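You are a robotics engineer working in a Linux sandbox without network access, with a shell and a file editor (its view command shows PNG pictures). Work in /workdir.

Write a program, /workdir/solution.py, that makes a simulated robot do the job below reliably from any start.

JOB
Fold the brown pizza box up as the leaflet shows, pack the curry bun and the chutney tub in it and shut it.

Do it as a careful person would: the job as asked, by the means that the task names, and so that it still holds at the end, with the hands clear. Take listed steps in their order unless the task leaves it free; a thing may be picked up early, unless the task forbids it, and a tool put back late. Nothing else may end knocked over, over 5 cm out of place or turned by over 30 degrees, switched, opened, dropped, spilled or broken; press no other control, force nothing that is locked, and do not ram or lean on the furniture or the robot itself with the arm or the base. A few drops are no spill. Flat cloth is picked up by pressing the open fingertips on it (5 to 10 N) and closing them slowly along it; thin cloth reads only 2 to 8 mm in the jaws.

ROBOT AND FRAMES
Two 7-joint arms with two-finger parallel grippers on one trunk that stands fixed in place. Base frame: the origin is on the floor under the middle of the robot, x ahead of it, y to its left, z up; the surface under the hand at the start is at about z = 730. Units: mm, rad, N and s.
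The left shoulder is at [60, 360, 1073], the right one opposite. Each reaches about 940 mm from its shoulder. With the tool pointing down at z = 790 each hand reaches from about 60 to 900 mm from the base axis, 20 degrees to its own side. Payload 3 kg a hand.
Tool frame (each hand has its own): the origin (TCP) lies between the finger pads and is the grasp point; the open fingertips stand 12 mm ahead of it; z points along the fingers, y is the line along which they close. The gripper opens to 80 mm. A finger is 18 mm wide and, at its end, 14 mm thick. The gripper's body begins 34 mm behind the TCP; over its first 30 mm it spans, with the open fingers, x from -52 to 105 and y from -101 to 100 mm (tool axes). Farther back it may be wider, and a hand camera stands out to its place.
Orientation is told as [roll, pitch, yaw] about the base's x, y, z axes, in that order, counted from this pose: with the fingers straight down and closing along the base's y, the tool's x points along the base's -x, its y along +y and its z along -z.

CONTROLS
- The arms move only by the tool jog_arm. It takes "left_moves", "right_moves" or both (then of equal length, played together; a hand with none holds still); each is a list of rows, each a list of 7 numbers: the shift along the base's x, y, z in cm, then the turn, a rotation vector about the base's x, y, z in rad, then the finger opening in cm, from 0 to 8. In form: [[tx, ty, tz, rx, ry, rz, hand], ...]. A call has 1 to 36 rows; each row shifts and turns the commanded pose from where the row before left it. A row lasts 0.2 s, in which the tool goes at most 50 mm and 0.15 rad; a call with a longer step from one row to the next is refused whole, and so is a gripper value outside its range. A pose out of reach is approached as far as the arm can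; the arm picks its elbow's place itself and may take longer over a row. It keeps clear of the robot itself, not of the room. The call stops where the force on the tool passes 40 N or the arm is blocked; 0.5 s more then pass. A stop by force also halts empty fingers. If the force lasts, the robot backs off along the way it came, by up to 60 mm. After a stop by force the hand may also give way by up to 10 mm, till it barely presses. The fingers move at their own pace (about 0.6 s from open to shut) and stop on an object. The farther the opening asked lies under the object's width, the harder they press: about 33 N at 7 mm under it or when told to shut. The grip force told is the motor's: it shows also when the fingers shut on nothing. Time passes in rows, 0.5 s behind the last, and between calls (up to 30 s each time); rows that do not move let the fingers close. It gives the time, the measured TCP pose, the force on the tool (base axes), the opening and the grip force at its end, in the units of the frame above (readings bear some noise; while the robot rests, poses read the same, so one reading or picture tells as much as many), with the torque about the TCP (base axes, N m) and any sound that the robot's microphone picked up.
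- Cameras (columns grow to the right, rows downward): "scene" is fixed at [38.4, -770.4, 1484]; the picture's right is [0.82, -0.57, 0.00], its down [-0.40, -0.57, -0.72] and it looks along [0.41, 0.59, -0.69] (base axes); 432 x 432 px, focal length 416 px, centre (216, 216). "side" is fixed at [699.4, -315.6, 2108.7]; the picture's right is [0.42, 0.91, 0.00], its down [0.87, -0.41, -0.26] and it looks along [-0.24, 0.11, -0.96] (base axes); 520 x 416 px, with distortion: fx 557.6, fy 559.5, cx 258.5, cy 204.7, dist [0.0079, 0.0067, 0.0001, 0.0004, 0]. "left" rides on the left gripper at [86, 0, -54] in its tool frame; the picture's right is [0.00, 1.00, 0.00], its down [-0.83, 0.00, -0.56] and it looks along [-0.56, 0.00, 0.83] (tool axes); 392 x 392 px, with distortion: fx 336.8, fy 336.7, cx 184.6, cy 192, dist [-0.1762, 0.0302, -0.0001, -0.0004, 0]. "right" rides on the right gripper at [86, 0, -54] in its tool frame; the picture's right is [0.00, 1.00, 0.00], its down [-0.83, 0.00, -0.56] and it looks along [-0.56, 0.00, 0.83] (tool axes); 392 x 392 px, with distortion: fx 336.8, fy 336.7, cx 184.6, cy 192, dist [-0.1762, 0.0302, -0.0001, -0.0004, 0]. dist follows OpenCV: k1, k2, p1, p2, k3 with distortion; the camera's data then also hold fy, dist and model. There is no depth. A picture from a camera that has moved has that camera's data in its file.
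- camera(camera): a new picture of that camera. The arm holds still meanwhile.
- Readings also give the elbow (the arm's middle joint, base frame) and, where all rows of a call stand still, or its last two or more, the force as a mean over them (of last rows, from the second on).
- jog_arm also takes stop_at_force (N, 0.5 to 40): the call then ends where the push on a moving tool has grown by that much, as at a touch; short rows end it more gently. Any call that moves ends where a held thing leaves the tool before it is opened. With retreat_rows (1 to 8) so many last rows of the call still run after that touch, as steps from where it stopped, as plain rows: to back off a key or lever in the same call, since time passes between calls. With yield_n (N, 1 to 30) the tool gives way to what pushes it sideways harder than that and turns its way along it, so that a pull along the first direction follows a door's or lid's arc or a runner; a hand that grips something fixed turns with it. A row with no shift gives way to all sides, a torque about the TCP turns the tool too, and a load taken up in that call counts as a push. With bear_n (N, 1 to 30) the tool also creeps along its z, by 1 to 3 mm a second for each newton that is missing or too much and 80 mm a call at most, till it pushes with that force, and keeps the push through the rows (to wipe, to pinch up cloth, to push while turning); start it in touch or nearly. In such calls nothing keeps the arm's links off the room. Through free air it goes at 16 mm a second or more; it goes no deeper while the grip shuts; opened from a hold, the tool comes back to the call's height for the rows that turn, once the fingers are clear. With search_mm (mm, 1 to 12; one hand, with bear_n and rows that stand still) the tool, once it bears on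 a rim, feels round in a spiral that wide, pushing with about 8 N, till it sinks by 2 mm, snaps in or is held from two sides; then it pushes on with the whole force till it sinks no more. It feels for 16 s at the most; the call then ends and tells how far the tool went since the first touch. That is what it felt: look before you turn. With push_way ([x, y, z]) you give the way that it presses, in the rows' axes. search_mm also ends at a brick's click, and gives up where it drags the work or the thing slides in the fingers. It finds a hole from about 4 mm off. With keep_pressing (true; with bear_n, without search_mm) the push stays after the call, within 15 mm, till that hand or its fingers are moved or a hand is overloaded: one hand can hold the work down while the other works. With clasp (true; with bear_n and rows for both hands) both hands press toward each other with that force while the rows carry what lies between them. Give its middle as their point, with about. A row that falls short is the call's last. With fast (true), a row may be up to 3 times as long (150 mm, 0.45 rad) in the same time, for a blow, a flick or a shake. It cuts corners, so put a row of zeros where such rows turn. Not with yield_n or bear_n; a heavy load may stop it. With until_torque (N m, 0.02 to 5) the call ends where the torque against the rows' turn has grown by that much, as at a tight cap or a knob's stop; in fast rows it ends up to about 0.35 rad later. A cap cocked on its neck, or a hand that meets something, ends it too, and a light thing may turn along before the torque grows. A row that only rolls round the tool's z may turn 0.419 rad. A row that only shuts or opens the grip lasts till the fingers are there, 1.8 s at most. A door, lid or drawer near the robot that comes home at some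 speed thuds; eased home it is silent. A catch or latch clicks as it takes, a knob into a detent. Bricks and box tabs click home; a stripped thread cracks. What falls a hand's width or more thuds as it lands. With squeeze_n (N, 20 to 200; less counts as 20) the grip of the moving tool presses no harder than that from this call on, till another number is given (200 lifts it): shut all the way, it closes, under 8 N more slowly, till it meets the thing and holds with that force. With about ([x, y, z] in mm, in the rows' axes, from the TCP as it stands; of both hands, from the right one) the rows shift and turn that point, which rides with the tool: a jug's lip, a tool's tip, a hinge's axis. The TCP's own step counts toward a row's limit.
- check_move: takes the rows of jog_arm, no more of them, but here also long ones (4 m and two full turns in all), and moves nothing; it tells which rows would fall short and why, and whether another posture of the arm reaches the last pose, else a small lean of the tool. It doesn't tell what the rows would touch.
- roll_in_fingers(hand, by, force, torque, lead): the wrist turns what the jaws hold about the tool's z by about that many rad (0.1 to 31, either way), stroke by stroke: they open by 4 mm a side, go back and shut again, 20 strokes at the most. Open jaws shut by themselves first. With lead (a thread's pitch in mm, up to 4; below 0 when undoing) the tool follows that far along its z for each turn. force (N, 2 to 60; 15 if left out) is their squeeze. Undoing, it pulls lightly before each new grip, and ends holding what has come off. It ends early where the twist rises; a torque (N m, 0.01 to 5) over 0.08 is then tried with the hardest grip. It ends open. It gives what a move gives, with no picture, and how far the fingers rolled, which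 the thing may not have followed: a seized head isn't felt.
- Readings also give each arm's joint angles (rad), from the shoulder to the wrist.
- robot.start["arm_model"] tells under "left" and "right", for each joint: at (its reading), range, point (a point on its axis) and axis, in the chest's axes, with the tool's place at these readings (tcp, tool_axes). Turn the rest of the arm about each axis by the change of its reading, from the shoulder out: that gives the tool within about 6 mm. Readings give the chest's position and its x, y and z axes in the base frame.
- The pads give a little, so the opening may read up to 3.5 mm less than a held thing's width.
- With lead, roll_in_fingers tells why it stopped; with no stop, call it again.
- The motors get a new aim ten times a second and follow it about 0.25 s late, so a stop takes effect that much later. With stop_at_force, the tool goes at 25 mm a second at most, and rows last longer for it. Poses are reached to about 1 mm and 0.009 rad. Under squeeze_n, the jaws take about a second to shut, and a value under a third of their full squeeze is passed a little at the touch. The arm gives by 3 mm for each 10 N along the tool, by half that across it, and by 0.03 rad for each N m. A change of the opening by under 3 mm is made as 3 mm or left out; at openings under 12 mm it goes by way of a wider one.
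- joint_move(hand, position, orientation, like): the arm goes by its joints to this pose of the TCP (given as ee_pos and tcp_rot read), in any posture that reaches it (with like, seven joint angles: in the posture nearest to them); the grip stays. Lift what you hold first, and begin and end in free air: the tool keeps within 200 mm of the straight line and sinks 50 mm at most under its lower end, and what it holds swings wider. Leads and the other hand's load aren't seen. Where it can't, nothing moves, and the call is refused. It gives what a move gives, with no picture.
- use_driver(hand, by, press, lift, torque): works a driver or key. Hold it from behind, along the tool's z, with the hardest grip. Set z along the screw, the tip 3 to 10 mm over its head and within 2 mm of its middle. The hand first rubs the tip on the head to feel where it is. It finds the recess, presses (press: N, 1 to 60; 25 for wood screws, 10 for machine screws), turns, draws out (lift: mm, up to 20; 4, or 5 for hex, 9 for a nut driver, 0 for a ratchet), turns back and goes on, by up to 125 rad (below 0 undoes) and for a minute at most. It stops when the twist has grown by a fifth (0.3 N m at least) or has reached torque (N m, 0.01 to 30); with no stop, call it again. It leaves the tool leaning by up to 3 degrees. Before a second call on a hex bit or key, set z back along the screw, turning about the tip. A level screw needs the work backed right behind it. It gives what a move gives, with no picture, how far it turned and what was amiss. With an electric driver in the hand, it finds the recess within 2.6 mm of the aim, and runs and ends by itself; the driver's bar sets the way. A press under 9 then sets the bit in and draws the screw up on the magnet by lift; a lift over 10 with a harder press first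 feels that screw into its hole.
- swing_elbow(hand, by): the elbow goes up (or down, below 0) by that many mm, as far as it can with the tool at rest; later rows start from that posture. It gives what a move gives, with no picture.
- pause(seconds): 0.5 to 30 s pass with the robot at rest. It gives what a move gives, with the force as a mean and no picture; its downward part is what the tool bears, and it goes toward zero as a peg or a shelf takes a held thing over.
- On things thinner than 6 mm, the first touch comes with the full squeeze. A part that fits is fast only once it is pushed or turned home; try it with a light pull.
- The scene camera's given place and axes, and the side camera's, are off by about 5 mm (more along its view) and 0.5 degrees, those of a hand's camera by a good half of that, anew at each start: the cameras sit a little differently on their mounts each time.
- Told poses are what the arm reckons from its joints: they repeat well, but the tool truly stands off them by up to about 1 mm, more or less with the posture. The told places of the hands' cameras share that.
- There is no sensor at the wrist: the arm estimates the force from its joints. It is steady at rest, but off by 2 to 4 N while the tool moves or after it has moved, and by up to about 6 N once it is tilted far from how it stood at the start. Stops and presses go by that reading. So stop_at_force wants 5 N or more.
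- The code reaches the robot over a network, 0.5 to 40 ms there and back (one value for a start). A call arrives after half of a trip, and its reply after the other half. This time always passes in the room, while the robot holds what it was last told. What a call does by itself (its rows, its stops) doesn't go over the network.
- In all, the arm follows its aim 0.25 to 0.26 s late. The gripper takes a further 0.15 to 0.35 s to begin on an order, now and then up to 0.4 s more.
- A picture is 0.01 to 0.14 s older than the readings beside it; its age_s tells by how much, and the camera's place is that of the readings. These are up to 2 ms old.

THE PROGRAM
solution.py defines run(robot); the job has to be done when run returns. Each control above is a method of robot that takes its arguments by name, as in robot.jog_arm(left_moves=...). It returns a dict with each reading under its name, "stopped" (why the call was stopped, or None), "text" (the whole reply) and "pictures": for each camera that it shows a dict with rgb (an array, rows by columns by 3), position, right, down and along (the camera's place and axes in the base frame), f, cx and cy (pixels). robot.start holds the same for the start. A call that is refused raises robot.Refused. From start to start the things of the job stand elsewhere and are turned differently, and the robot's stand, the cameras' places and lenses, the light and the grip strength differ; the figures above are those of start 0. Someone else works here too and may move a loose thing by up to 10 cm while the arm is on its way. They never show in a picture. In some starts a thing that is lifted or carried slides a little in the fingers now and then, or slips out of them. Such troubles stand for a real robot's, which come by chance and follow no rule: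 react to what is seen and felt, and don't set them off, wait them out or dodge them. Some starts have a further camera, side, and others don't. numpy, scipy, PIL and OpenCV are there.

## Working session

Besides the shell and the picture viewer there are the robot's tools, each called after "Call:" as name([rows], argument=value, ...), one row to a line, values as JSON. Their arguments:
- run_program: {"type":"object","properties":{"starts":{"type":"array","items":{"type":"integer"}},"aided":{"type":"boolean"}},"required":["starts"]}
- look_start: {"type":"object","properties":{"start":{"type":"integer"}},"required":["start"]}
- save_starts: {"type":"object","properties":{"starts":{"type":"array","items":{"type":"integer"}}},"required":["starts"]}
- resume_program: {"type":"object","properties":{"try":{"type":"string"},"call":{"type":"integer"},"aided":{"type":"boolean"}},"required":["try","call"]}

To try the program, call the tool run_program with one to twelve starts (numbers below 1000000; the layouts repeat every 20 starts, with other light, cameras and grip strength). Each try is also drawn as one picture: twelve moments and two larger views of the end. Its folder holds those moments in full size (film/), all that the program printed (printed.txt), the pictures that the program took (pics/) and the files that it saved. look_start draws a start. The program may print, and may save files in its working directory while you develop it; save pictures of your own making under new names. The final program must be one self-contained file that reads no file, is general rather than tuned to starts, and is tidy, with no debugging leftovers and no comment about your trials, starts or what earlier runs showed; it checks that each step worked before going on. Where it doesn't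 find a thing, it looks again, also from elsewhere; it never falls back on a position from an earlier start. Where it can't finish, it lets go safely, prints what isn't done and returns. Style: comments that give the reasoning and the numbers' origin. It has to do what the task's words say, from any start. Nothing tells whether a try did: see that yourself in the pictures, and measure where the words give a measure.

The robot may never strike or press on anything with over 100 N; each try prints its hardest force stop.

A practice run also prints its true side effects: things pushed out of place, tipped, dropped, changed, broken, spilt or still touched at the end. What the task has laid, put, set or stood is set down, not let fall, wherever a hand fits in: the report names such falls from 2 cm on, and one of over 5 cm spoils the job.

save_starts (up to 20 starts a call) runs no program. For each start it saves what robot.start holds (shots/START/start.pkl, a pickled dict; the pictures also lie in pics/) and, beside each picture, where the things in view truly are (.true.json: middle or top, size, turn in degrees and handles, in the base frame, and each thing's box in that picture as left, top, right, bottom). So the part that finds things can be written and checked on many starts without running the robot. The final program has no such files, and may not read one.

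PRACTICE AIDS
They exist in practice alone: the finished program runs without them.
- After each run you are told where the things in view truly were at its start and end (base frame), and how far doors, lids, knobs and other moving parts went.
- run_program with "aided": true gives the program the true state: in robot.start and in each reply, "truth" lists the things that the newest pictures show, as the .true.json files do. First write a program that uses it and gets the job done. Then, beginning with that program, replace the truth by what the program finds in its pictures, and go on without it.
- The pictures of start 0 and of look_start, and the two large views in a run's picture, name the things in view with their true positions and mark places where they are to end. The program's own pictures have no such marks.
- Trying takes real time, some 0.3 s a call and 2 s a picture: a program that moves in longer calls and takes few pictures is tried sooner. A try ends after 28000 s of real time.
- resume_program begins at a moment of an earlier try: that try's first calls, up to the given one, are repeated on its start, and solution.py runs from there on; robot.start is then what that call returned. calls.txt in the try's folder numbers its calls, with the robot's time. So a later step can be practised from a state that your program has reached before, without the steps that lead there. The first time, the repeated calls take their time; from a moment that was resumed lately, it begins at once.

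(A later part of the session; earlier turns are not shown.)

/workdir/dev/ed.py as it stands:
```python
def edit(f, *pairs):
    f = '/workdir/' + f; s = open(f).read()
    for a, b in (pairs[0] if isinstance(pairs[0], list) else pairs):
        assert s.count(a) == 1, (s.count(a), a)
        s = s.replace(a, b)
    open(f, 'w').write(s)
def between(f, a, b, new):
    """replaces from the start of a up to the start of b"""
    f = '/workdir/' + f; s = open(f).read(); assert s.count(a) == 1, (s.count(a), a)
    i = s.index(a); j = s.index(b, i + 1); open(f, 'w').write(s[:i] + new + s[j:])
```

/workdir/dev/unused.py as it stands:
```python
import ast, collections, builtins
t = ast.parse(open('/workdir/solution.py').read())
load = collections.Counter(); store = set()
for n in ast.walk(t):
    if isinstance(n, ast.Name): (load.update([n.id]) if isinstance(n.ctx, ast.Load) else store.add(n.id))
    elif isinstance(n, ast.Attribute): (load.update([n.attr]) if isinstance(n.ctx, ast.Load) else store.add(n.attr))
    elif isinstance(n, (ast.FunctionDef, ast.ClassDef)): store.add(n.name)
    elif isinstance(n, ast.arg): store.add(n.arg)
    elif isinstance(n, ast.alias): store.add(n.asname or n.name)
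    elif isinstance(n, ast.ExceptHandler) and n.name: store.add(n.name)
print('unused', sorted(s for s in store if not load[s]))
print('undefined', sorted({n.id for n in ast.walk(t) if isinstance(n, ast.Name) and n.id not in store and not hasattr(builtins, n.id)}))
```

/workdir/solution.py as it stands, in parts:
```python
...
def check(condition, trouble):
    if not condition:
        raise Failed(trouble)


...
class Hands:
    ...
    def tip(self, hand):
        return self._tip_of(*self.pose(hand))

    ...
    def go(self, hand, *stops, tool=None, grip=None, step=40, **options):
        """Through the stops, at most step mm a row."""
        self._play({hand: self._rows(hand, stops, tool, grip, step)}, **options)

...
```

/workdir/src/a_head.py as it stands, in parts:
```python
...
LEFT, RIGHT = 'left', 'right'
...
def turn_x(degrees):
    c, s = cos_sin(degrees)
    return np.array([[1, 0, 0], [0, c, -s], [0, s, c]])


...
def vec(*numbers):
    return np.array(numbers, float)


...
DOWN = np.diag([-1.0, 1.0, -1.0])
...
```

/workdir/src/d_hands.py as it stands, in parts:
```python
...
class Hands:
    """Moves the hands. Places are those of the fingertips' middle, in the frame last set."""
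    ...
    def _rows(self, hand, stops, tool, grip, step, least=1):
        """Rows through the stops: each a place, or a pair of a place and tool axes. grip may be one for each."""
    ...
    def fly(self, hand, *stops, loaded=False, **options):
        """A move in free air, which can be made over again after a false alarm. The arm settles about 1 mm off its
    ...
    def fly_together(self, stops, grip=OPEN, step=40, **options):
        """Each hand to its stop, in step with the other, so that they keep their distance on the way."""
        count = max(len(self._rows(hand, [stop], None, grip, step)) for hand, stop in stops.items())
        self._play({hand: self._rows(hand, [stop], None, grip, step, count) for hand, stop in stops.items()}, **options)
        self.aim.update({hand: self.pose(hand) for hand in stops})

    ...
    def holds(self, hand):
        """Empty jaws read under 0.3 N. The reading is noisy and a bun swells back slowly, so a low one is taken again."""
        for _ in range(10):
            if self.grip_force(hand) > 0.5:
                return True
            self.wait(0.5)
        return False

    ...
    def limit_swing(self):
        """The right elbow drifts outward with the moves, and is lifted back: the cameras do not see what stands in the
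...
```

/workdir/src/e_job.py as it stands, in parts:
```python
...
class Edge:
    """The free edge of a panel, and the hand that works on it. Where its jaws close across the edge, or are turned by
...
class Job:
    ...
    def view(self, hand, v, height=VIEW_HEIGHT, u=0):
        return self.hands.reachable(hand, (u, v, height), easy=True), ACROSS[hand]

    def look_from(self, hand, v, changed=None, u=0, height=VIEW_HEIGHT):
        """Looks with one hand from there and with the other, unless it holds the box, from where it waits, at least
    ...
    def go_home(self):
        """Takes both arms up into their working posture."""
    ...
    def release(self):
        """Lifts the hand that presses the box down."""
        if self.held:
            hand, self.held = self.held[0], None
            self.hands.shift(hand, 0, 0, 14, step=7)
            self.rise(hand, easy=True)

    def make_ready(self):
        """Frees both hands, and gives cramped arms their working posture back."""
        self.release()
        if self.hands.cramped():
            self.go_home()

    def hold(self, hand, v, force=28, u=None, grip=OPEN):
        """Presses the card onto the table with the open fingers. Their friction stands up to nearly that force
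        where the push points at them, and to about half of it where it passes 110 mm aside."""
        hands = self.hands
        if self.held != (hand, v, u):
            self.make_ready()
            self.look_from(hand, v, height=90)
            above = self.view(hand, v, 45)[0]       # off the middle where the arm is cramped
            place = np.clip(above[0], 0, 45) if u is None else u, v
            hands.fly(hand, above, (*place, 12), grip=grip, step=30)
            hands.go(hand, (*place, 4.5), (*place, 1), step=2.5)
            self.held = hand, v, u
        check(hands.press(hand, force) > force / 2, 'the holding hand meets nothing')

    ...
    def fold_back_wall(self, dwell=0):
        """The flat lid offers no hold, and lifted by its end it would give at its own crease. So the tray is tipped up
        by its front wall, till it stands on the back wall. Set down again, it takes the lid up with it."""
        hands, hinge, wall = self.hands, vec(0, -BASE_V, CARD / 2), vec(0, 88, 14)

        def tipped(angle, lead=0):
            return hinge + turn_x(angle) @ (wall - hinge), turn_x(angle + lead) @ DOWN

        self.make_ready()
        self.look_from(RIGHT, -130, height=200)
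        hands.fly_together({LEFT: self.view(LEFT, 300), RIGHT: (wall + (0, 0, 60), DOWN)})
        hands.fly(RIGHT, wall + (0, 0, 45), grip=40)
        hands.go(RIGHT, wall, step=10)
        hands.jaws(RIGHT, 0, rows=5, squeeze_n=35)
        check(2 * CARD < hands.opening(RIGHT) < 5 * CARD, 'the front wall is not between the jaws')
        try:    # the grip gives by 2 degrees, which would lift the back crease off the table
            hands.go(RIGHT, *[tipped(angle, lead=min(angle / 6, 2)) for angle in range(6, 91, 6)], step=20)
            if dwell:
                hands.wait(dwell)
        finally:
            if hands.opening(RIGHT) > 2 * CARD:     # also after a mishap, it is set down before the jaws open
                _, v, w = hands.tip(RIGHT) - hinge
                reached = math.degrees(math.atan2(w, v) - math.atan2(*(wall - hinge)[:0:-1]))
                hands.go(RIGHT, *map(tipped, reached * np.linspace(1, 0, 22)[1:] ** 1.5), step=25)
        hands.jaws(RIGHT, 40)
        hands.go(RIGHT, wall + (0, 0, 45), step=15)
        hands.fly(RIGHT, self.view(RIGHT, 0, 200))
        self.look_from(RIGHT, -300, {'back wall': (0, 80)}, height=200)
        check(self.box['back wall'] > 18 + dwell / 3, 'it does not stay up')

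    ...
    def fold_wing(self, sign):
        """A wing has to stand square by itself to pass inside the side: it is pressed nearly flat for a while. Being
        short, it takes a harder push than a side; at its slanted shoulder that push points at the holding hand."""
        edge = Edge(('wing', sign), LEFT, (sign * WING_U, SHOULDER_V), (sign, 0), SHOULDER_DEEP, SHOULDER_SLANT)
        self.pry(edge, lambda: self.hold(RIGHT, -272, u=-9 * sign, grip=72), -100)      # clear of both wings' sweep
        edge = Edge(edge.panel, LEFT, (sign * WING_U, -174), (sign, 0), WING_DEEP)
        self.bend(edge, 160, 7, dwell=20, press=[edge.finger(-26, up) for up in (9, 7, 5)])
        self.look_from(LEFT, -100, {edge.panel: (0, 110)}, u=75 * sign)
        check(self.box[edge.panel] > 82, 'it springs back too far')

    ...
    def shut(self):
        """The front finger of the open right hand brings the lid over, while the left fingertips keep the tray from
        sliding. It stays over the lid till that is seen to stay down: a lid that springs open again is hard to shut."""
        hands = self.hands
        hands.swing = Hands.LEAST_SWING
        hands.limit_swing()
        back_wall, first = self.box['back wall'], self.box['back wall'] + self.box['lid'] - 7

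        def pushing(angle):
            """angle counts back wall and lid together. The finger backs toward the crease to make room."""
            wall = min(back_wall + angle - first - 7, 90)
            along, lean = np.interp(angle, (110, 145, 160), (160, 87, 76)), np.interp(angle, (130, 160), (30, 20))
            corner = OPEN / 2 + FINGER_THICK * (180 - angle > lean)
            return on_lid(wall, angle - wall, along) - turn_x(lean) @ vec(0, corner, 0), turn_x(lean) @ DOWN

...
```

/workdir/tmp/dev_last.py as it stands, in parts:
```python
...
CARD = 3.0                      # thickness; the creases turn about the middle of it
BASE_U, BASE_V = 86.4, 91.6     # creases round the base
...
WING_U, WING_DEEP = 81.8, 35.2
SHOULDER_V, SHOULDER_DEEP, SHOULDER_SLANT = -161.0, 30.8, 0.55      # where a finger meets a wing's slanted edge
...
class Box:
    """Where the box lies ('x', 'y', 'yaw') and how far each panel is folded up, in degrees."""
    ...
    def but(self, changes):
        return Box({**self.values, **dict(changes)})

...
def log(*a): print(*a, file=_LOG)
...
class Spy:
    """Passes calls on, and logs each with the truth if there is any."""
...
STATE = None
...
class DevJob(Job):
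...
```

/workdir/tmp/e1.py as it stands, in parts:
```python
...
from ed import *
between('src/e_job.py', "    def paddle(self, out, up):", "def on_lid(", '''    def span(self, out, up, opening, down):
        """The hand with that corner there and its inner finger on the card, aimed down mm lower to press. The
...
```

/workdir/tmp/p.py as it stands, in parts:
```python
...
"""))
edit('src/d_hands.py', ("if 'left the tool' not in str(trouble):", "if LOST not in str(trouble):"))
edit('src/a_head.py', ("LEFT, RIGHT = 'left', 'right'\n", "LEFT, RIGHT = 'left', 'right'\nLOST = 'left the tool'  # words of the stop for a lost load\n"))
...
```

```bash
cd /workdir && cp tmp/final_v2.py solution.py; awk '/== lay the|== pack/{f=1} /== raise the|== shut/{f=0} !f&&!/go_home|limit_sw|take_post|picture/{print} f&&/^==|!!|fit|STOP|bw=|lid=|ELBOW/{print}' runs/114_start61/log.txt | cut -c1-200
```

```text
== fold the back wall up t=392 elbows [array([ 143.,  114., 1271.]), array([ 210., -520., 1315.])]
[218] release L(-1.3 66.6 10.4) F(1 0 0)
[219] rise L(-1.5 67.1 74.1) F(1 -1 0)
[226] look_from L(0.6 169.1 170.3) F(0 0 0) R(0.0 -130.8 199.7) F(1 -0 2)
    fit 0.95 0.3s err(1.0 0.0 0.2) Lbe 105/97 Rbe 118/99
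[229] fold_back_wall L(-0.4 301.6 170.2) F(0 0 0) R(0.7 88.7 73.0) F(2 2 0) ELB(356 -368 1210) q[2.9, -1.0, -2.0, 2.1, -1.2, 1.0, 1.5]
[230] fold_back_wall R(-0.4 87.9 59.5) F(1 1 1) ELB(362 -370 1197) q[2.9, -1.1, -2.0, 2.1, -1.3, 1.0, 1.5]
[231] fold_back_wall R(0.7 87.8 13.9) F(1 0 -0) ELB(378 -375 1146) q[2.9, -1.2, -2.0, 2.0, -1.4, 1.0, 1.6]
[232] fold_back_wall R(0.7 87.7 13.7) F(1 1 0) g9.4/29.9N ELB(378 -375 1146) q[2.9, -1.2, -2.0, 2.0, -1.4, 1.0, 1.6]
[233] fold_back_wall R(0.9 -104.7 181.5) F(-3 -3 3) g9.4/30.1N ELBOW -668 ELB(132 -668 992) q[1.6, -1.7, -2.0, 2.6, -0.2, 0.5, -0.2] bw=90 box<448 -129 823 2/90>
[234] fold_back_wall R(-0.3 87.5 14.0) F(1 1 2) g9.4/29.9N ELB(377 -374 1150) q[2.9, -1.2, -2.0, 2.0, -1.4, 1.0, 1.6] bw=28 box<445 -37 732 2/0>
[235] fold_back_wall R(-0.2 87.4 13.2) F(1 1 1) ELB(378 -375 1148) q[2.9, -1.2, -2.0, 2.0, -1.4, 1.0, 1.6]
[236] fold_back_wall R(0.4 87.1 58.2) F(2 1 0) ELB(370 -385 1172) q[2.8, -1.2, -1.9, 2.0, -1.3, 1.1, 1.6]
[237] fold_back_wall R(-0.9 -1.3 198.8) F(1 1 2) ELB(324 -497 1208) q[2.4, -1.1, -1.5, 2.3, -1.2, 1.3, -0.1]
[238] look_from L(0.5 170.0 169.4) F(3 -1 2) R(1.3 -298.6 200.8) F(0 1 1)
    fit 0.78 0.8s err(0.9 1.0 -0.2) Lbe 105/96 Rbe 117/98 bw 27/28
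== lay the lid back on the table t=430 elbows [array([ 160.,  384., 1383.]), array([ 100., -649., 1220.])]
    fit 0.77 0.4s err(0.5 1.2 -0.4) Lbe 104/96 Rbe 117/98
[254] look_from L(0.3 54.3 2.8) F(0 1 16) R(-0.1 -299.4 170.3) F(-0 1 0) bw=1
    fit 0.96 0.3s err(-0.1 -0.0 -0.3) Lbe 104/96 Rbe 117/98 bw -0/1
== fold the near wing t=477 elbows [array([ 320.,  315., 1266.]), array([ 103., -600., 1290.])]
    fit 0.98 0.4s err(1.4 1.1 -0.3) Lbe 104/96 Rbe 117/98
    fit 0.76 0.3s err(-1.2 1.6 0.7) Lbe 104/96 Rbe 117/98 Rw 10/12
    fit 0.91 0.4s err(-0.0 3.1 0.6) Lbe 104/96 Rbe 117/98 Rw 88/98
== fold the far wing t=533 elbows [array([ 258.,  272., 1317.]), array([ 234., -592., 1224.])]
    fit 0.94 0.3s err(1.7 0.7 0.2) Lbe 105/96 Rbe 116/98
    fit 0.71 0.3s err(-1.0 1.8 0.3) Lbe 105/96 Rbe 116/98 Lw 15/12
    fit 0.75 0.5s err(-2.6 -0.3 1.1) Lbe 105/96 Rbe 116/97 Lw 88/93
== fold the flap t=592 elbows [array([ 303.,  264., 1269.]), array([ 225., -594., 1231.])]
    fit 0.89 0.4s err(-0.2 0.3 0.1) Lbe 105/96 Rbe 116/97
    fit 0.95 0.3s err(-0.4 -1.7 0.3) Lbe 105/96 Rbe 116/97 fl 14/15
    fit 0.90 1.0s err(1.7 1.7 -0.1) Lbe 104/96 Rbe 116/97 Lw 87/93 Rw 90/98 fl 52/71
== raise the lid again t=633 elbows [array([  98.,  285., 1389.]), array([ 146., -482., 1364.])]
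[343] look_from L(-0.3 167.8 169.7) F(1 0 0) R(0.2 -132.6 199.8) F(0 1 1)
    fit 0.92 0.5s err(1.3 1.1 0.1) Lbe 104/96 Rbe 115/97 Lw 87/93 Rw 91/98 fl 52/71
[346] fold_back_wall L(0.2 301.3 169.8) F(1 0 -0) R(0.9 89.1 74.1) F(1 1 1) ELB(85 -103 1272) q[1.7, 0.7, -0.9, 2.1, 0.9, 0.7, 0.2]
[347] fold_back_wall R(-0.1 88.3 59.0) F(1 1 2) ELB(86 -95 1262) q[1.7, 0.8, -0.9, 2.1, 0.9, 0.7, 0.2]
[348] fold_back_wall R(-0.2 87.4 13.8) F(1 -1 1) ELB(100 -80 1237) q[1.6, 0.8, -0.8, 2.1, 1.0, 0.7, 0.1]
[349] fold_back_wall R(-0.2 87.3 13.9) F(1 -0 2) g9.4/30.0N ELB(99 -80 1237) q[1.6, 0.8, -0.8, 2.1, 1.0, 0.7, 0.1]
[350] fold_back_wall R(-0.0 -105.3 182.5) F(-4 -2 2) g9.4/29.7N ELB(247 -255 1319) q[0.8, 0.5, -0.8, 2.5, 1.7, 1.9, -1.3] bw=90 box<447 -128 824 2/91>
[351] wait
[352] fold_back_wall R(-0.2 87.8 14.3) F(2 0 2) g9.4/30.1N ELB(101 -82 1239) q[1.6, 0.8, -0.8, 2.1, 1.0, 0.7, 0.2] bw=37 box<445 -37 732 2/0>
[353] fold_back_wall R(-0.2 87.6 14.0) F(2 1 1) ELB(101 -82 1239) q[1.6, 0.8, -0.8, 2.1, 1.0, 0.7, 0.2]
[354] fold_back_wall R(-0.4 87.5 58.6) F(1 2 2) ELB(88 -97 1264) q[1.7, 0.8, -0.9, 2.1, 0.9, 0.7, 0.2]
[355] fold_back_wall R(0.5 -0.6 199.1) F(1 1 0) ELB(115 -269 1382) q[1.8, 0.1, -1.1, 2.4, 0.2, 0.7, -1.0]
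[356] look_from L(0.2 169.9 170.0) F(3 1 -0) R(-0.9 -300.2 200.2) F(-0 2 1)
    fit 0.89 1.0s err(0.8 1.0 0.3) Lbe 104/95 Rbe 115/97 bw 36/37 Lw 84/93 fl 53/71
== pack the curry bun t=701 elbows [array([ 158.,  387., 1383.]), array([  77., -512., 1362.])]
[364] touch_down L(1.1 -0.4 12.0) F(2 -0 1) STOP stopped in row 18 (left hand): the force on the tool changed by as much as was asked; the commanded pose now l
[367] take L(-0.3 0.4 16.4) F(0 1 -1) g46.4/2.6N STOP stopped in row 2 (left hand): the held thing left the tool; the commanded pose is now the measured one
    fit 0.87 0.5s err(-0.6 2.0 0.4) Lbe 104/95 Rbe 115/97 Lw 86/93 fl 54/71
== pack the chutney tub t=735 elbows [array([ 261.,  355., 1330.]), array([  78., -510., 1362.])]
[386] touch_down L(0.2 -0.5 12.0) F(1 0 2) STOP stopped in row 17 (left hand): the force on the tool changed by as much as was asked; the commanded pose now l
    fit 0.86 0.5s err(-0.4 2.2 0.4) Lbe 104/95 Rbe 115/97 Lw 85/93 fl 54/71
== shut the box t=770 elbows [array([ 273.,  371., 1320.]), array([  77., -510., 1362.])]
[406] shut L(-0.5 123.2 71.1) F(1 -2 -0)
[407] shut L(-0.1 96.8 45.2) F(3 0 2)
[408] shut R(0.9 -342.0 72.0) F(-2 0 1)
[409] shut R(-0.7 -64.3 91.2) F(-2 1 1) bw=91 lid=45 box<443 -33 731 2/0> bun<420 -37 748 -178/0> tub<482 -36 747 -66/0>
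[410] shut R(-0.4 -69.8 67.0) F(0 1 2) lid=58
[411] shut R(0.1 -58.5 58.6) F(-1 -1 1) lid=68
[412] shut L(-0.6 122.8 45.7) F(1 -2 0) box<444 -31 731 2/0> tub<482 -34 747 -66/0>
[413] tuck_flap L(-0.6 122.7 67.8) F(0 -1 0)
[414] tuck_flap R(-0.2 -55.6 50.9) F(-1 1 1) lid=75
[415] tuck_flap L(0.4 84.0 59.4) F(0 1 1) bw=87 lid=80 fl=97 box<444 -35 731 2/0> bun<420 -39 748 -178/0> tub<482 -38 747 -66/0>
[416] tuck_flap L(-0.5 85.1 57.0) F(0 5 2) R(0.5 -55.3 44.8) F(-1 -5 5) lid=84
[417] tuck_flap L(0.7 122.9 59.2) F(1 -0 -1) Lbe=93 Rbe=93 fl=90 box<443 -32 731 2/0> bun<419 -37 748 -178/0> tub<481 -35 747 -66/0>
[418] tuck_flap R(-0.4 -51.6 31.4) F(-1 1 5) Lbe=91 Rbe=91 lid=93 fl=87
[419] shut R(-0.3 -56.1 55.5) F(-0 1 1) tub<481 -33 747 -66/0>
[420] shut L(0.7 148.1 129.6) F(-0 -2 0)
    fit 0.70 0.6s err(2.0 3.6 0.6) Lbe 104/91 Rbe 115/91 bw 81/88 lid 97/93 Lw 85/93
[423] shut R(0.4 -109.4 149.2) F(-1 2 0)
real time 731 s
```

```bash
cd /workdir && cat > tmp/e2.py <<'E'
import sys; sys.path.insert(0, 'dev')
from ed import *
edit('src/e_job.py', [
("""        self.make_ready()
        self.look_from(RIGHT, -130, height=200)""", """        hands.swing = Hands.LEAST_SWING
        self.make_ready()
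        self.look_from(RIGHT, -130, height=200)"""),
("""        edge = Edge(('wing', sign), LEFT, (sign * WING_U, SHOULDER_V)""", """        self.hands.swing = Hands.FULL_SWING
        edge = Edge(('wing', sign), LEFT, (sign * WING_U, SHOULDER_V)"""),
("""        hands.swing = Hands.LEAST_SWING
        hands.limit_swing()
        back_wall, first""", """        back_wall, first"""),
])
edit('src/d_hands.py', [('''The reading is noisy and a bun swells back slowly, so a low one is taken again."""''', '''So may a soft bun for a while, so a low reading is taken again."""''')])
E
python3 tmp/e2.py; awk 'length>120' src/*.py
cat > tmp/probe_k.py <<'E'

def run(robot):
    spy = Spy(robot); job = DevJob(spy); spy.hands = H = job.hands; spy.fits = []; job.skip = False; job.stop = False
    job.box = Box(STATE['box']); job.held = STATE['held']; H.__dict__.update(STATE['hands']); H.reading = STATE['reading']
    job.release()
    hinge, wall = vec(0, -BASE_V, CARD / 2), vec(0, 88, 14)
    def tipped(angle, up=0): return hinge + turn_x(angle) @ (wall - hinge) + (0, 0, up), turn_x(angle) @ DOWN
    for place in ((380, -135, 0), (405, 10, 0), (380, -30, 0), (485, -55, 0), (430, -180, 0), (440, 50, 0)):
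        for flap in (0, 1):
            H.swing = Hands.FULL_SWING; job.box = job.box.but(zip(Box.PLACE, place))
            try:
                job.go_home()
                if flap:
                    H.swing = Hands.HALF_SWING
                    H.fly_together({LEFT: job.view(LEFT, 170), RIGHT: job.view(RIGHT, -380, u=75)}); H.limit_swing()
                H.swing = Hands.LEAST_SWING
                H.fly_together({LEFT: job.view(LEFT, 170), RIGHT: job.view(RIGHT, -130, 200)}); H.limit_swing()
                e0 = np.round(H.reading['right_elbow'])
                H.fly_together({LEFT: job.view(LEFT, 300), RIGHT: (wall + (0, 0, 60), DOWN)})
                rows = H._rows(RIGHT, [tipped(a) for a in range(0, 93, 6)], None, None, 60)
                r = robot.check_move(right_moves=rows)
                log('PLACE', place, flap, e0, np.round(H.reading['right_elbow']), np.round(H.reading['right_joint angles'], 1), r['text'][:300].replace('\n', ' '))
                H.fly(RIGHT, job.view(RIGHT, 0, 200))
            except Failed as e: log('PLACE', place, flap, 'FAILED', e)
E
./mk run=096_start61 after=bring extra=tmp/probe_k.py
```

```text
resume 096_start61 call 217
```

Call:
resume_program(try="096_start61", call=217)

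```text
start 61: the program ran to its end; ended at 618 s after 143 calls; force stops 0; side effects: none; picture: runs/115_start61/film.png
truly, at the start (base frame, mm): brown pizza box middle [466.0, -11.0, 731.0], turned 147.0 degrees; curry bun middle [594.0, 299.0, 757.0], turned -68.0 degrees; brown pizza box inside top [465.0, -12.0, 733.0], turned 147.0 degrees; chutney tub middle [492.0, 258.0, 756.0], turned -68.0 degrees; brown pizza box left side middle [557.0, -70.0, 731.0], turned to 0.0 degrees (shut 90.0, open 0.0); brown pizza box left back ear middle [496.0, -164.0, 731.0], turned to 0.0 degrees (shut 90.0, open 0.0); pizza box leaflet middle [742.0, -170.0, 863.0], turned -90.0 degrees; brown pizza box left front ear middle [619.0, 27.0, 731.0], turned to -0.0 degrees (shut 90.0, open 0.0); brown pizza box back wall middle [405.0, -106.0, 731.0], turned to -0.0 degrees (shut 90.0, open 0.0); brown pizza box front wall middle [528.0, 84.0, 731.0], turned to -0.0 degrees (shut 90.0, open 0.0); brown pizza box wall top middle [541.0, 105.0, 731.0], turned to -0.0 degrees (shut 90.0, open 0.0); brown pizza box inner wall middle [554.0, 126.0, 731.0], turned to 0.0 degrees (shut 90.0, open 0.0); brown pizza box left lid wing middle [427.0, -253.0, 731.0], turned to 0.0 degrees (shut 90.0, open 0.0); brown pizza box right side middle [375.0, 48.0, 731.0], turned to 0.0 degrees (shut 90.0, open 0.0); brown pizza box lid middle [346.0, -197.0, 731.0], turned to -0.0 degrees (shut 90.0, open 0.0); brown pizza box right back ear middle [314.0, -47.0, 731.0], turned to 0.0 degrees (shut 90.0, open 0.0)
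truly, at the end (base frame, mm): brown pizza box middle [446.0, -36.0, 731.0], turned -179.0 degrees; curry bun middle [594.0, 299.0, 757.0], turned -68.0 degrees; brown pizza box inside top [446.0, -38.0, 733.0], turned -179.0 degrees; chutney tub middle [492.0, 258.0, 756.0], turned -68.0 degrees; brown pizza box wall top middle [444.0, 52.0, 775.0], turned to 81.7 degrees (shut 90.0, open 0.0); brown pizza box inner wall middle [444.0, 48.0, 754.0], turned to 97.3 degrees (shut 90.0, open 0.0); brown pizza box front wall middle [444.0, 55.0, 753.0], turned to 89.4 degrees (shut 90.0, open 0.0); serving board middle [557.0, 284.0, 736.0], turned -68.0 degrees; brown pizza box right side middle [359.0, -38.0, 753.0], turned to 88.6 degrees (shut 90.0, open 0.0); brown pizza box left side middle [533.0, -35.0, 753.0], turned to 88.6 degrees (shut 90.0, open 0.0); brown pizza box right back ear middle [384.0, -122.0, 753.0], turned to 98.6 degrees (shut 90.0, open 0.0); brown pizza box left back ear middle [510.0, -121.0, 753.0], turned to 96.6 degrees (shut 90.0, open 0.0); brown pizza box back wall middle [448.0, -150.0, 731.0], turned to -0.0 degrees (shut 90.0, open 0.0); teal t-shirt middle [522.0, 640.0, 752.0], its own corners (two of the hem, then the upper outer ends) [[471.0, 617.0, 733.0], [526.0, 646.0, 732.0], [554.0, 578.0, 731.0], [478.0, 755.0, 731.0]], the middle of its top edge [567.0, 675.0, 732.0], 22% lying open; brown pizza box lid middle [450.0, -258.0, 731.0], turned to 0.0 degrees (shut 90.0, open 0.0); brown pizza box right lid wing middle [351.0, -262.0, 732.0], turned to 0.1 degrees (shut 90.0, open 0.0)
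truly, parts that move: brown pizza box left side turns from 90 (shut) to 0 (open) degrees: 0 at the start, 0 to 88.6 on the way, 88.6 at the end; brown pizza box left back ear turns from 90 (shut) to 0 (open) degrees: 0 at the start, 0 to 96.6 on the way, 96.6 at the end; brown pizza box left front ear turns from 90 (shut) to 0 (open) degrees: -0 at the start, -0 to 89.5 on the way, 89.5 at the end; brown pizza box back wall turns from 90 (shut) to 0 (open) degrees: -0 at the start, -0 to -0 on the way, -0 at the end; brown pizza box front wall turns from 90 (shut) to 0 (open) degrees: -0 at the start, -0 to 89.4 on the way, 89.4 at the end; brown pizza box wall top turns from 90 (shut) to 0 (open) degrees: -0 at the start, -0 to 81.7 on the way, 81.7 at the end; brown pizza box inner wall turns from 90 (shut) to 0 (open) degrees: 0 at the start, 0 to 97.3 on the way, 97.3 at the end; brown pizza box left lid wing turns from 90 (shut) to 0 (open) degrees: 0 at the start, 0 to 0.1 on the way, 0.1 at the end
```

```bash
cd /workdir && cp tmp/final_v2.py solution.py; grep -E "PLACE|STOP|SHORT|leant" runs/115_start61/log.txt | cut -c1-400
```

```text
PLACE (380, -135, 0) 0 [  32. -435. 1390.] [ 162. -239. 1359.] [ 1.   0.3 -0.2  2.6  0.1  0.3  0.7] every row is in reach
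PLACE (380, -135, 0) 1 [  37. -449. 1386.] [ 155. -234. 1359.] [ 1.   0.3 -0.2  2.6  0.2  0.3  0.6] every row is in reach
PLACE (405, 10, 0) 0 [ 119. -395. 1392.] [ 107. -124. 1294.] [ 1.6  0.6 -0.6  2.1  0.6  0.6  0.5] every row is in reach
PLACE (405, 10, 0) 1 [ 131. -411. 1388.] [  86. -111. 1283.] [ 1.7  0.7 -0.8  2.1  0.8  0.7  0.4] every row is in reach
PLACE (380, -30, 0) 0 [  77. -412. 1395.] [ 146. -178. 1330.] [ 1.3  0.4 -0.3  2.3  0.3  0.5  0.7] every row is in reach
PLACE (380, -30, 0) 1 [  91. -434. 1390.] [ 123. -162. 1325.] [ 1.5  0.5 -0.5  2.3  0.4  0.5  0.6] every row is in reach
PLACE (485, -55, 0) 0 [ 144. -394. 1387.] [ 110.  -99. 1262.] [ 1.6  0.8 -0.9  2.   0.9  0.8  0.2] every row is in reach
PLACE (485, -55, 0) 1 [ 150. -408. 1383.] [ 350. -369. 1223.] [ 2.9 -1.  -2.1  2.  -1.1  0.9  1.4] every row is in reach
PLACE (430, -180, 0) 0 [  51. -417. 1394.] [ 178. -248. 1356.] [ 0.9  0.3 -0.2  2.5  0.2  0.4  0.5] every row is in reach
PLACE (430, -180, 0) 1 [  53. -438. 1390.] [ 169. -236. 1355.] [ 1.   0.3 -0.3  2.5  0.3  0.4  0.4] every row is in reach
PLACE (440, 50, 0) 0 [ 168. -380. 1381.] [  80.  -76. 1233.] [ 1.7  0.9 -0.9  1.9  0.9  0.9  0.4] every row is in reach
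PLACE (440, 50, 0) 1 [ 166. -379. 1381.] [  81.  -77. 1234.] [ 1.7  0.9 -0.9  1.9  0.9  0.9  0.4] every row is in reach
```

```bash
cd /workdir && cat > tmp/e2.py <<'E'
import sys; sys.path.insert(0, 'dev')
from ed import *
edit('src/e_job.py', [
("""RIGHT: (wall + (0, 0, 60), DOWN)})
""", """RIGHT: (wall + (0, 0, 60), DOWN)})
        hands.limit_swing()
"""),
("""        check(self.box['back wall'] > 18 + dwell / 3, 'it does not stay up')""",
 """        check(self.box['back wall'] > 18 + dwell / 3, 'it does not stay up')        # it keeps 27 degrees, 37 after 30 s"""),
("""                _, v, w = hands.tip(RIGHT) - hinge
                reached = math.degrees(math.atan2(w, v) - math.atan2(*(wall - hinge)[:0:-1]))
                hands.go(RIGHT, *map(tipped, reached * np.linspace(1, 0, 22)[1:] ** 1.5), step=25)
""", """                reached = min(range(91), key=lambda angle: np.linalg.norm(tipped(angle)[0] - hands.tip(RIGHT)))
                hands.go(RIGHT, *map(tipped, reached * np.linspace(0.95, 0, 21) ** 1.5), step=25)       # ever slower
"""),
])
E
python3 tmp/e2.py; awk 'length>120' src/*.py; python3 dev/unused.py; ./mk final; cp solution.py tmp/final_v4.py; cp -r src tmp/src_bak12; sed -n 1,16p solution.py; grep -n "def fold_back_wall" -A52 solution.py
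```

```text
unused ['_', '__getitem__', '__init__', 'run']
undefined []
"""Folds the pizza box from its flat blank, packs the curry bun and the chutney tub in it and shuts it.

Seeing: the blank is modelled as hinged panels. Its place and the angle of each crease are fitted to the outline of
the card in the hand cameras' pictures, before a hand comes down on it and after each fold.

Folding: one hand presses the card onto the table while a finger of the other takes a panel up by its cut edge, gets
under it and bends it well past square, since a crease springs back. The order is the leaflet's: sides, ears, front
wall, inner wall, back wall, wings and flap. For the last two the lid is laid back on the table, which backs their
creases. Then it is raised again, the food goes in, and the lid comes down with wings and flap inside the walls.

Each step checks its result. One that fails lets go, looks for the box anew and is tried again.

Units are mm, N and degrees. The sizes of box and food are measured ones; waypoints follow from them and from the
fingers' size, with a few mm of clearance. Forces stay under the 40 N at which the robot stops a move.
"""
import contextlib
1241:    def fold_back_wall(self, dwell=0):
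1242-        """The flat lid offers no hold, and lifted by its end it would give at its own crease. So the tray is tipped up
1243-        by its front wall, till it stands on the back wall. Set down again, it takes the lid up with it."""
1244-        hands, hinge, wall = self.hands, vec(0, -BASE_V, CARD / 2), vec(0, 88, 14)
1245-
1246-        def tipped(angle, lead=0):
1247-            return hinge + turn_x(angle) @ (wall - hinge), turn_x(angle + lead) @ DOWN
1248-
1249-        hands.swing = Hands.LEAST_SWING
1250-        self.make_ready()
1251-        self.look_from(RIGHT, -130, height=200)
1252-        hands.fly_together({LEFT: self.view(LEFT, 300), RIGHT: (wall + (0, 0, 60), DOWN)})
1253-        hands.limit_swing()
1254-        hands.fly(RIGHT, wall + (0, 0, 45), grip=40)
1255-        hands.go(RIGHT, wall, step=10)
1256-        hands.jaws(RIGHT, 0, rows=5, squeeze_n=35)
1257-        check(2 * CARD < hands.opening(RIGHT) < 5 * CARD, 'the front wall is not between the jaws')
1258-        try:    # the grip gives by 2 degrees, which would lift the back crease off the table
1259-            hands.go(RIGHT, *[tipped(angle, lead=min(angle / 6, 2)) for angle in range(6, 91, 6)], step=20)
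1260-            if dwell:
1261-                hands.wait(dwell)
1262-        finally:
1263-            if hands.opening(RIGHT) > 2 * CARD:     # also after a mishap, it is set down before the jaws open
1264-                reached = min(range(91), key=lambda angle: np.linalg.norm(tipped(angle)[0] - hands.tip(RIGHT)))
1265-                hands.go(RIGHT, *map(tipped, reached * np.linspace(0.95, 0, 21) ** 1.5), step=25)       # ever slower
1266-        hands.jaws(RIGHT, 40)
1267-        hands.go(RIGHT, wall + (0, 0, 45), step=15)
1268-        hands.fly(RIGHT, self.view(RIGHT, 0, 200))
1269-        self.look_from(RIGHT, -300, {'back wall': (0, 80)}, height=200)
1270-        check(self.box['back wall'] > 18 + dwell / 3, 'it does not stay up')        # it keeps 27 degrees, 37 after 30 s
1271-
1272-    def lay_lid_back(self):
1273-        """Wings and flap need the table under the lid to be creased. Kept flat for a while, the lid stays down."""
1274-        hands = self.hands
1275-        self.hold(LEFT, 55, force=16)
1276-
1277-        def on_top(angle, gap=0):
1278-            """The hand leans with the lid by half, which keeps its camera off the flap."""
1279-            return on_lid(angle, 0, 160, inside=CARD + gap), leaning(RIGHT, -angle / 2)
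1280-
1281-        first = self.box['back wall'] + 4
1282-        hands.fly(RIGHT, on_top(first, 80), on_top(first, 10), grip=OPEN)
1283-        hands.go(RIGHT, *map(on_top, np.linspace(first, 0, 9)), step=15)
1284-        hands.wait(30)
1285-        self.rise(RIGHT)
1286-        self.look_from(RIGHT, -300, {'back wall': (0, 48)})
1287-        check(self.box['back wall'] < 6, 'it springs up again')
1288-
1289-    def fold_wing(self, sign):
1290-        """A wing has to stand square by itself to pass inside the side: it is pressed nearly flat for a while. Being
1291-        short, it takes a harder push than a side; at its slanted shoulder that push points at the holding hand."""
1292-        self.hands.swing = Hands.FULL_SWING
1293-        edge = Edge(('wing', sign), LEFT, (sign * WING_U, SHOULDER_V), (sign, 0), SHOULDER_DEEP, SHOULDER_SLANT)
```

Call:
run_program(starts=[124,125,126,127,128,129,130,131,132,133,134,135])

```text
start 124: the program ran to its end; ended at 861 s after 444 calls; force stops 0; side effects: none; picture: runs/116_start124/film.png
truly, at the start (base frame, mm): brown pizza box middle [441.0, -192.0, 731.0], turned 177.0 degrees; curry bun middle [603.0, 105.0, 757.0], turned 141.0 degrees; brown pizza box inside top [441.0, -194.0, 733.0], turned 177.0 degrees; chutney tub middle [672.0, 191.0, 756.0], turned 141.0 degrees; serving board middle [628.0, 136.0, 736.0], turned 141.0 degrees; brown pizza box inner wall middle [449.0, -30.0, 731.0], turned to 0.0 degrees (shut 90.0, open 0.0); brown pizza box left back ear middle [543.0, -310.0, 731.0], turned to 0.0 degrees (shut 90.0, open 0.0); brown pizza box left side middle [549.0, -198.0, 731.0], turned to 0.0 degrees (shut 90.0, open 0.0); brown pizza box left front ear middle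 [554.0, -82.0, 731.0], turned to -0.0 degrees (shut 90.0, open 0.0); brown pizza box back wall middle [435.0, -305.0, 731.0], turned to -0.0 degrees (shut 90.0, open 0.0); brown pizza box wall top middle [448.0, -54.0, 731.0], turned to -0.0 degrees (shut 90.0, open 0.0); pizza box leaflet middle [787.0, -308.0, 863.0], turned -98.0 degrees; brown pizza box left lid wing middle [528.0, -421.0, 731.0], turned to 0.0 degrees (shut 90.0, open 0.0); brown pizza box front wall middle [446.0, -79.0, 731.0], turned to -0.0 degrees (shut 90.0, open 0.0); brown pizza box lid middle [430.0, -413.0, 731.0], turned to 0.0 degrees (shut 90.0, open 0.0); brown pizza box right back ear middle [327.0, -299.0, 731.0], turned to 0.0 degrees (shut 90.0, open 0.0)
truly, at the end (base frame, mm): brown pizza box middle [437.0, -89.0, 731.0], turned -179.0 degrees; curry bun middle [414.0, -96.0, 748.0], turned 180.0 degrees; brown pizza box inside top [437.0, -91.0, 733.0], turned -179.0 degrees; chutney tub middle [477.0, -94.0, 747.0], turned 141.0 degrees; brown pizza box wall top middle [436.0, -1.0, 775.0], turned to 79.7 degrees (shut 90.0, open 0.0); brown pizza box front wall middle [436.0, 2.0, 753.0], turned to 89.4 degrees (shut 90.0, open 0.0); brown pizza box lid flap middle [436.0, -9.0, 758.0], turned to 87.8 degrees (shut 90.0, open 0.0); brown pizza box inner wall middle [436.0, -5.0, 755.0], turned to 99.2 degrees (shut 90.0, open 0.0); brown pizza box back wall middle [438.0, -182.0, 753.0], turned to 87.8 degrees (shut 90.0, open 0.0); brown pizza box left front ear middle [496.0, 0.0, 753.0], turned to 89.5 degrees (shut 90.0, open 0.0); brown pizza box right front ear middle [377.0, -1.0, 753.0], turned to 89.5 degrees (shut 90.0, open 0.0); brown pizza box left back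 ear middle [500.0, -177.0, 753.0], turned to 90.6 degrees (shut 90.0, open 0.0); brown pizza box right back ear middle [375.0, -178.0, 753.0], turned to 90.6 degrees (shut 90.0, open 0.0); brown pizza box lid middle [437.0, -96.0, 775.0], turned to 91.8 degrees (shut 90.0, open 0.0); brown pizza box left lid wing middle [517.0, -92.0, 759.0], turned to 97.1 degrees (shut 90.0, open 0.0); brown pizza box right lid wing middle [358.0, -94.0, 759.0], turned to 100.0 degrees (shut 90.0, open 0.0)
truly, parts that move: brown pizza box inner wall turns from 90 (shut) to 0 (open) degrees: 0 at the start, -1.5 to 108 on the way, 99.2 at the end; brown pizza box left back ear turns from 90 (shut) to 0 (open) degrees: 0 at the start, 0 to 163.4 on the way, 90.6 at the end; brown pizza box left side turns from 90 (shut) to 0 (open) degrees: 0 at the start, 0 to 115.7 on the way, 89 at the end; brown pizza box left front ear turns from 90 (shut) to 0 (open) degrees: -0 at the start, -0 to 125.2 on the way, 89.5 at the end; brown pizza box back wall turns from 90 (shut) to 0 (open) degrees: -0 at the start, -0.2 to 90.8 on the way, 87.8 at the end; brown pizza box wall top turns from 90 (shut) to 0 (open) degrees: -0 at the start, -0 to 97.6 on the way, 79.7 at the end; brown pizza box left lid wing turns from 90 (shut) to 0 (open) degrees: 0 at the start, 0 to 162.1 on the way, 97.1 at the end; brown pizza box front wall turns from 90 (shut) to 0 (open) degrees: -0 at the start, -0.1 to 97.4 on the way, 89.4 at the end
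The box is folded, packed and shut.

start 125: the program ran to its end; ended at 876 s after 457 calls; force stops 0; side effects: none; picture: runs/116_start125/film.png
truly, at the start (base frame, mm): brown pizza box middle [444.0, -151.0, 732.0], turned 162.0 degrees; curry bun middle [394.0, 92.0, 757.0], turned 144.0 degrees; brown pizza box inside top [444.0, -153.0, 733.0], turned 162.0 degrees; chutney tub middle [459.0, 181.0, 757.0], turned 144.0 degrees; brown pizza box left back ear middle [512.0, -292.0, 732.0], turned to 0.0 degrees (shut 90.0, open 0.0); pizza box leaflet middle [707.0, -298.0, 863.0], turned -89.0 degrees; brown pizza box left lid wing middle [469.0, -395.0, 732.0], turned to 0.0 degrees (shut 90.0, open 0.0); brown pizza box back wall middle [409.0, -259.0, 732.0], turned to 0.0 degrees (shut 90.0, open 0.0); brown pizza box left side middle [547.0, -185.0, 732.0], turned to -0.0 degrees (shut 90.0, open 0.0); brown pizza box lid middle [376.0, -362.0, 732.0], turned to 0.0 degrees (shut 90.0, open 0.0); serving board middle [418.0, 125.0, 736.0], turned 144.0 degrees; brown pizza box inner wall middle [494.0, 4.0, 731.0], turned to -0.0 degrees (shut 90.0, open 0.0); brown pizza box right back ear middle [307.0, -225.0, 731.0], turned to 0.0 degrees (shut 90.0, open 0.0); brown pizza box lid flap middle [344.0, -460.0, 732.0], turned to 0.0 degrees (shut 90.0, open 0.0); brown pizza box right lid wing middle [281.0, -334.0, 731.0], turned to 0.0 degrees (shut 90.0, open 0.0); brown pizza box wall top middle [487.0, -20.0, 732.0], turned to -0.0 degrees (shut 90.0, open 0.0)
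truly, at the end (base frame, mm): brown pizza box middle [379.0, -138.0, 731.0], turned -179.0 degrees; curry bun middle [354.0, -143.0, 748.0], turned -179.0 degrees; brown pizza box inside top [379.0, -139.0, 733.0], turned -179.0 degrees; chutney tub middle [419.0, -144.0, 747.0], turned 148.0 degrees; brown pizza box wall top middle [378.0, -49.0, 775.0], turned to 79.2 degrees (shut 90.0, open 0.0); brown pizza box front wall middle [378.0, -46.0, 753.0], turned to 89.4 degrees (shut 90.0, open 0.0); brown pizza box lid flap middle [378.0, -57.0, 758.0], turned to 87.8 degrees (shut 90.0, open 0.0); brown pizza box inner wall middle [378.0, -53.0, 755.0], turned to 99.6 degrees (shut 90.0, open 0.0); brown pizza box back wall middle [380.0, -230.0, 753.0], turned to 87.9 degrees (shut 90.0, open 0.0); brown pizza box right front ear middle [318.0, -50.0, 753.0], turned to 89.5 degrees (shut 90.0, open 0.0); brown pizza box left front ear middle [438.0, -49.0, 753.0], turned to 89.5 degrees (shut 90.0, open 0.0); brown pizza box left back ear middle [442.0, -225.0, 753.0], turned to 91.1 degrees (shut 90.0, open 0.0); brown pizza box right back ear middle [317.0, -226.0, 753.0], turned to 91.1 degrees (shut 90.0, open 0.0); brown pizza box lid middle [379.0, -144.0, 775.0], turned to 91.9 degrees (shut 90.0, open 0.0); serving board middle [426.0, 124.0, 736.0], turned 148.0 degrees; brown pizza box left lid wing middle [459.0, -140.0, 758.0], turned to 97.2 degrees (shut 90.0, open 0.0)
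truly, parts that move: brown pizza box left back ear turns from 90 (shut) to 0 (open) degrees: 0 at the start, 0 to 160.8 on the way, 91.1 at the end; brown pizza box left lid wing turns from 90 (shut) to 0 (open) degrees: 0 at the start, 0 to 162.1 on the way, 97.2 at the end; brown pizza box back wall turns from 90 (shut) to 0 (open) degrees: 0 at the start, -0.3 to 90.8 on the way, 87.9 at the end; brown pizza box left side turns from 90 (shut) to 0 (open) degrees: -0 at the start, -0 to 117.9 on the way, 89 at the end; brown pizza box lid turns from 90 (shut) to 0 (open) degrees: 0 at the start, -2.9 to 91.9 on the way, 91.9 at the end; brown pizza box inner wall turns from 90 (shut) to 0 (open) degrees: -0 at the start, -1.7 to 108.5 on the way, 99.6 at the end; brown pizza box right back ear turns from 90 (shut) to 0 (open) degrees: 0 at the start, 0 to 165 on the way, 91.1 at the end; brown pizza box lid flap turns from 90 (shut) to 0 (open) degrees: 0 at the start, 0 to 138.7 on the way, 87.8 at the end
The box is folded, packed and shut.

start 126: the program ran to its end; ended at 857 s after 458 calls; force stops 0; side effects: none; picture: runs/116_start126/film.png
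truly, at the start (base frame, mm): brown pizza box middle [565.0, -228.0, 731.0], turned 141.0 degrees; curry bun middle [608.0, 187.0, 757.0], turned 1.0 degrees; brown pizza box inside top [564.0, -229.0, 733.0], turned 141.0 degrees; chutney tub middle [610.0, 77.0, 756.0], turned 1.0 degrees; brown pizza box back wall middle [495.0, -316.0, 731.0], turned to -0.0 degrees (shut 90.0, open 0.0); brown pizza box lid middle [427.0, -401.0, 731.0], turned to -0.0 degrees (shut 90.0, open 0.0); brown pizza box right back ear middle [411.0, -248.0, 731.0], turned to 0.0 degrees (shut 90.0, open 0.0); brown pizza box right lid wing middle [349.0, -341.0, 731.0], turned to 0.0 degrees (shut 90.0, open 0.0); brown pizza box left back ear middle [579.0, -383.0, 731.0], turned to 0.0 degrees (shut 90.0, open 0.0); brown pizza box left lid wing middle [503.0, -464.0, 731.0], turned to 0.0 degrees (shut 90.0, open 0.0); brown pizza box lid flap middle [363.0, -482.0, 731.0], turned to 0.0 degrees (shut 90.0, open 0.0); brown pizza box right side middle [481.0, -160.0, 731.0], turned to 0.0 degrees (shut 90.0, open 0.0); brown pizza box left side middle [650.0, -295.0, 731.0], turned to 0.0 degrees (shut 90.0, open 0.0); serving board middle [609.0, 147.0, 736.0], turned 1.0 degrees; brown pizza box front wall middle [636.0, -139.0, 731.0], turned to -0.0 degrees (shut 90.0, open 0.0); brown pizza box right front ear middle [553.0, -70.0, 731.0], turned to 0.0 degrees (shut 90.0, open 0.0)
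truly, at the end (base frame, mm): brown pizza box middle [489.0, -55.0, 731.0], turned -180.0 degrees; curry bun middle [467.0, -61.0, 748.0], turned 0.0 degrees; brown pizza box inside top [489.0, -57.0, 733.0], turned -180.0 degrees; chutney tub middle [531.0, -62.0, 747.0], turned 1.0 degrees; brown pizza box wall top middle [489.0, 33.0, 775.0], turned to 79.6 degrees (shut 90.0, open 0.0); brown pizza box front wall middle [489.0, 36.0, 753.0], turned to 89.4 degrees (shut 90.0, open 0.0); brown pizza box lid flap middle [489.0, 25.0, 758.0], turned to 87.7 degrees (shut 90.0, open 0.0); brown pizza box inner wall middle [489.0, 29.0, 755.0], turned to 99.3 degrees (shut 90.0, open 0.0); brown pizza box back wall middle [489.0, -148.0, 753.0], turned to 87.9 degrees (shut 90.0, open 0.0); brown pizza box left front ear middle [549.0, 33.0, 753.0], turned to 89.5 degrees (shut 90.0, open 0.0); brown pizza box right front ear middle [429.0, 33.0, 753.0], turned to 89.5 degrees (shut 90.0, open 0.0); brown pizza box right back ear middle [427.0, -143.0, 753.0], turned to 91.0 degrees (shut 90.0, open 0.0); brown pizza box left back ear middle [552.0, -143.0, 753.0], turned to 91.4 degrees (shut 90.0, open 0.0); brown pizza box lid middle [489.0, -62.0, 775.0], turned to 92.0 degrees (shut 90.0, open 0.0); serving board middle [609.0, 149.0, 736.0], turned 1.0 degrees; brown pizza box right lid wing middle [410.0, -59.0, 758.0], turned to 99.9 degrees (shut 90.0, open 0.0)
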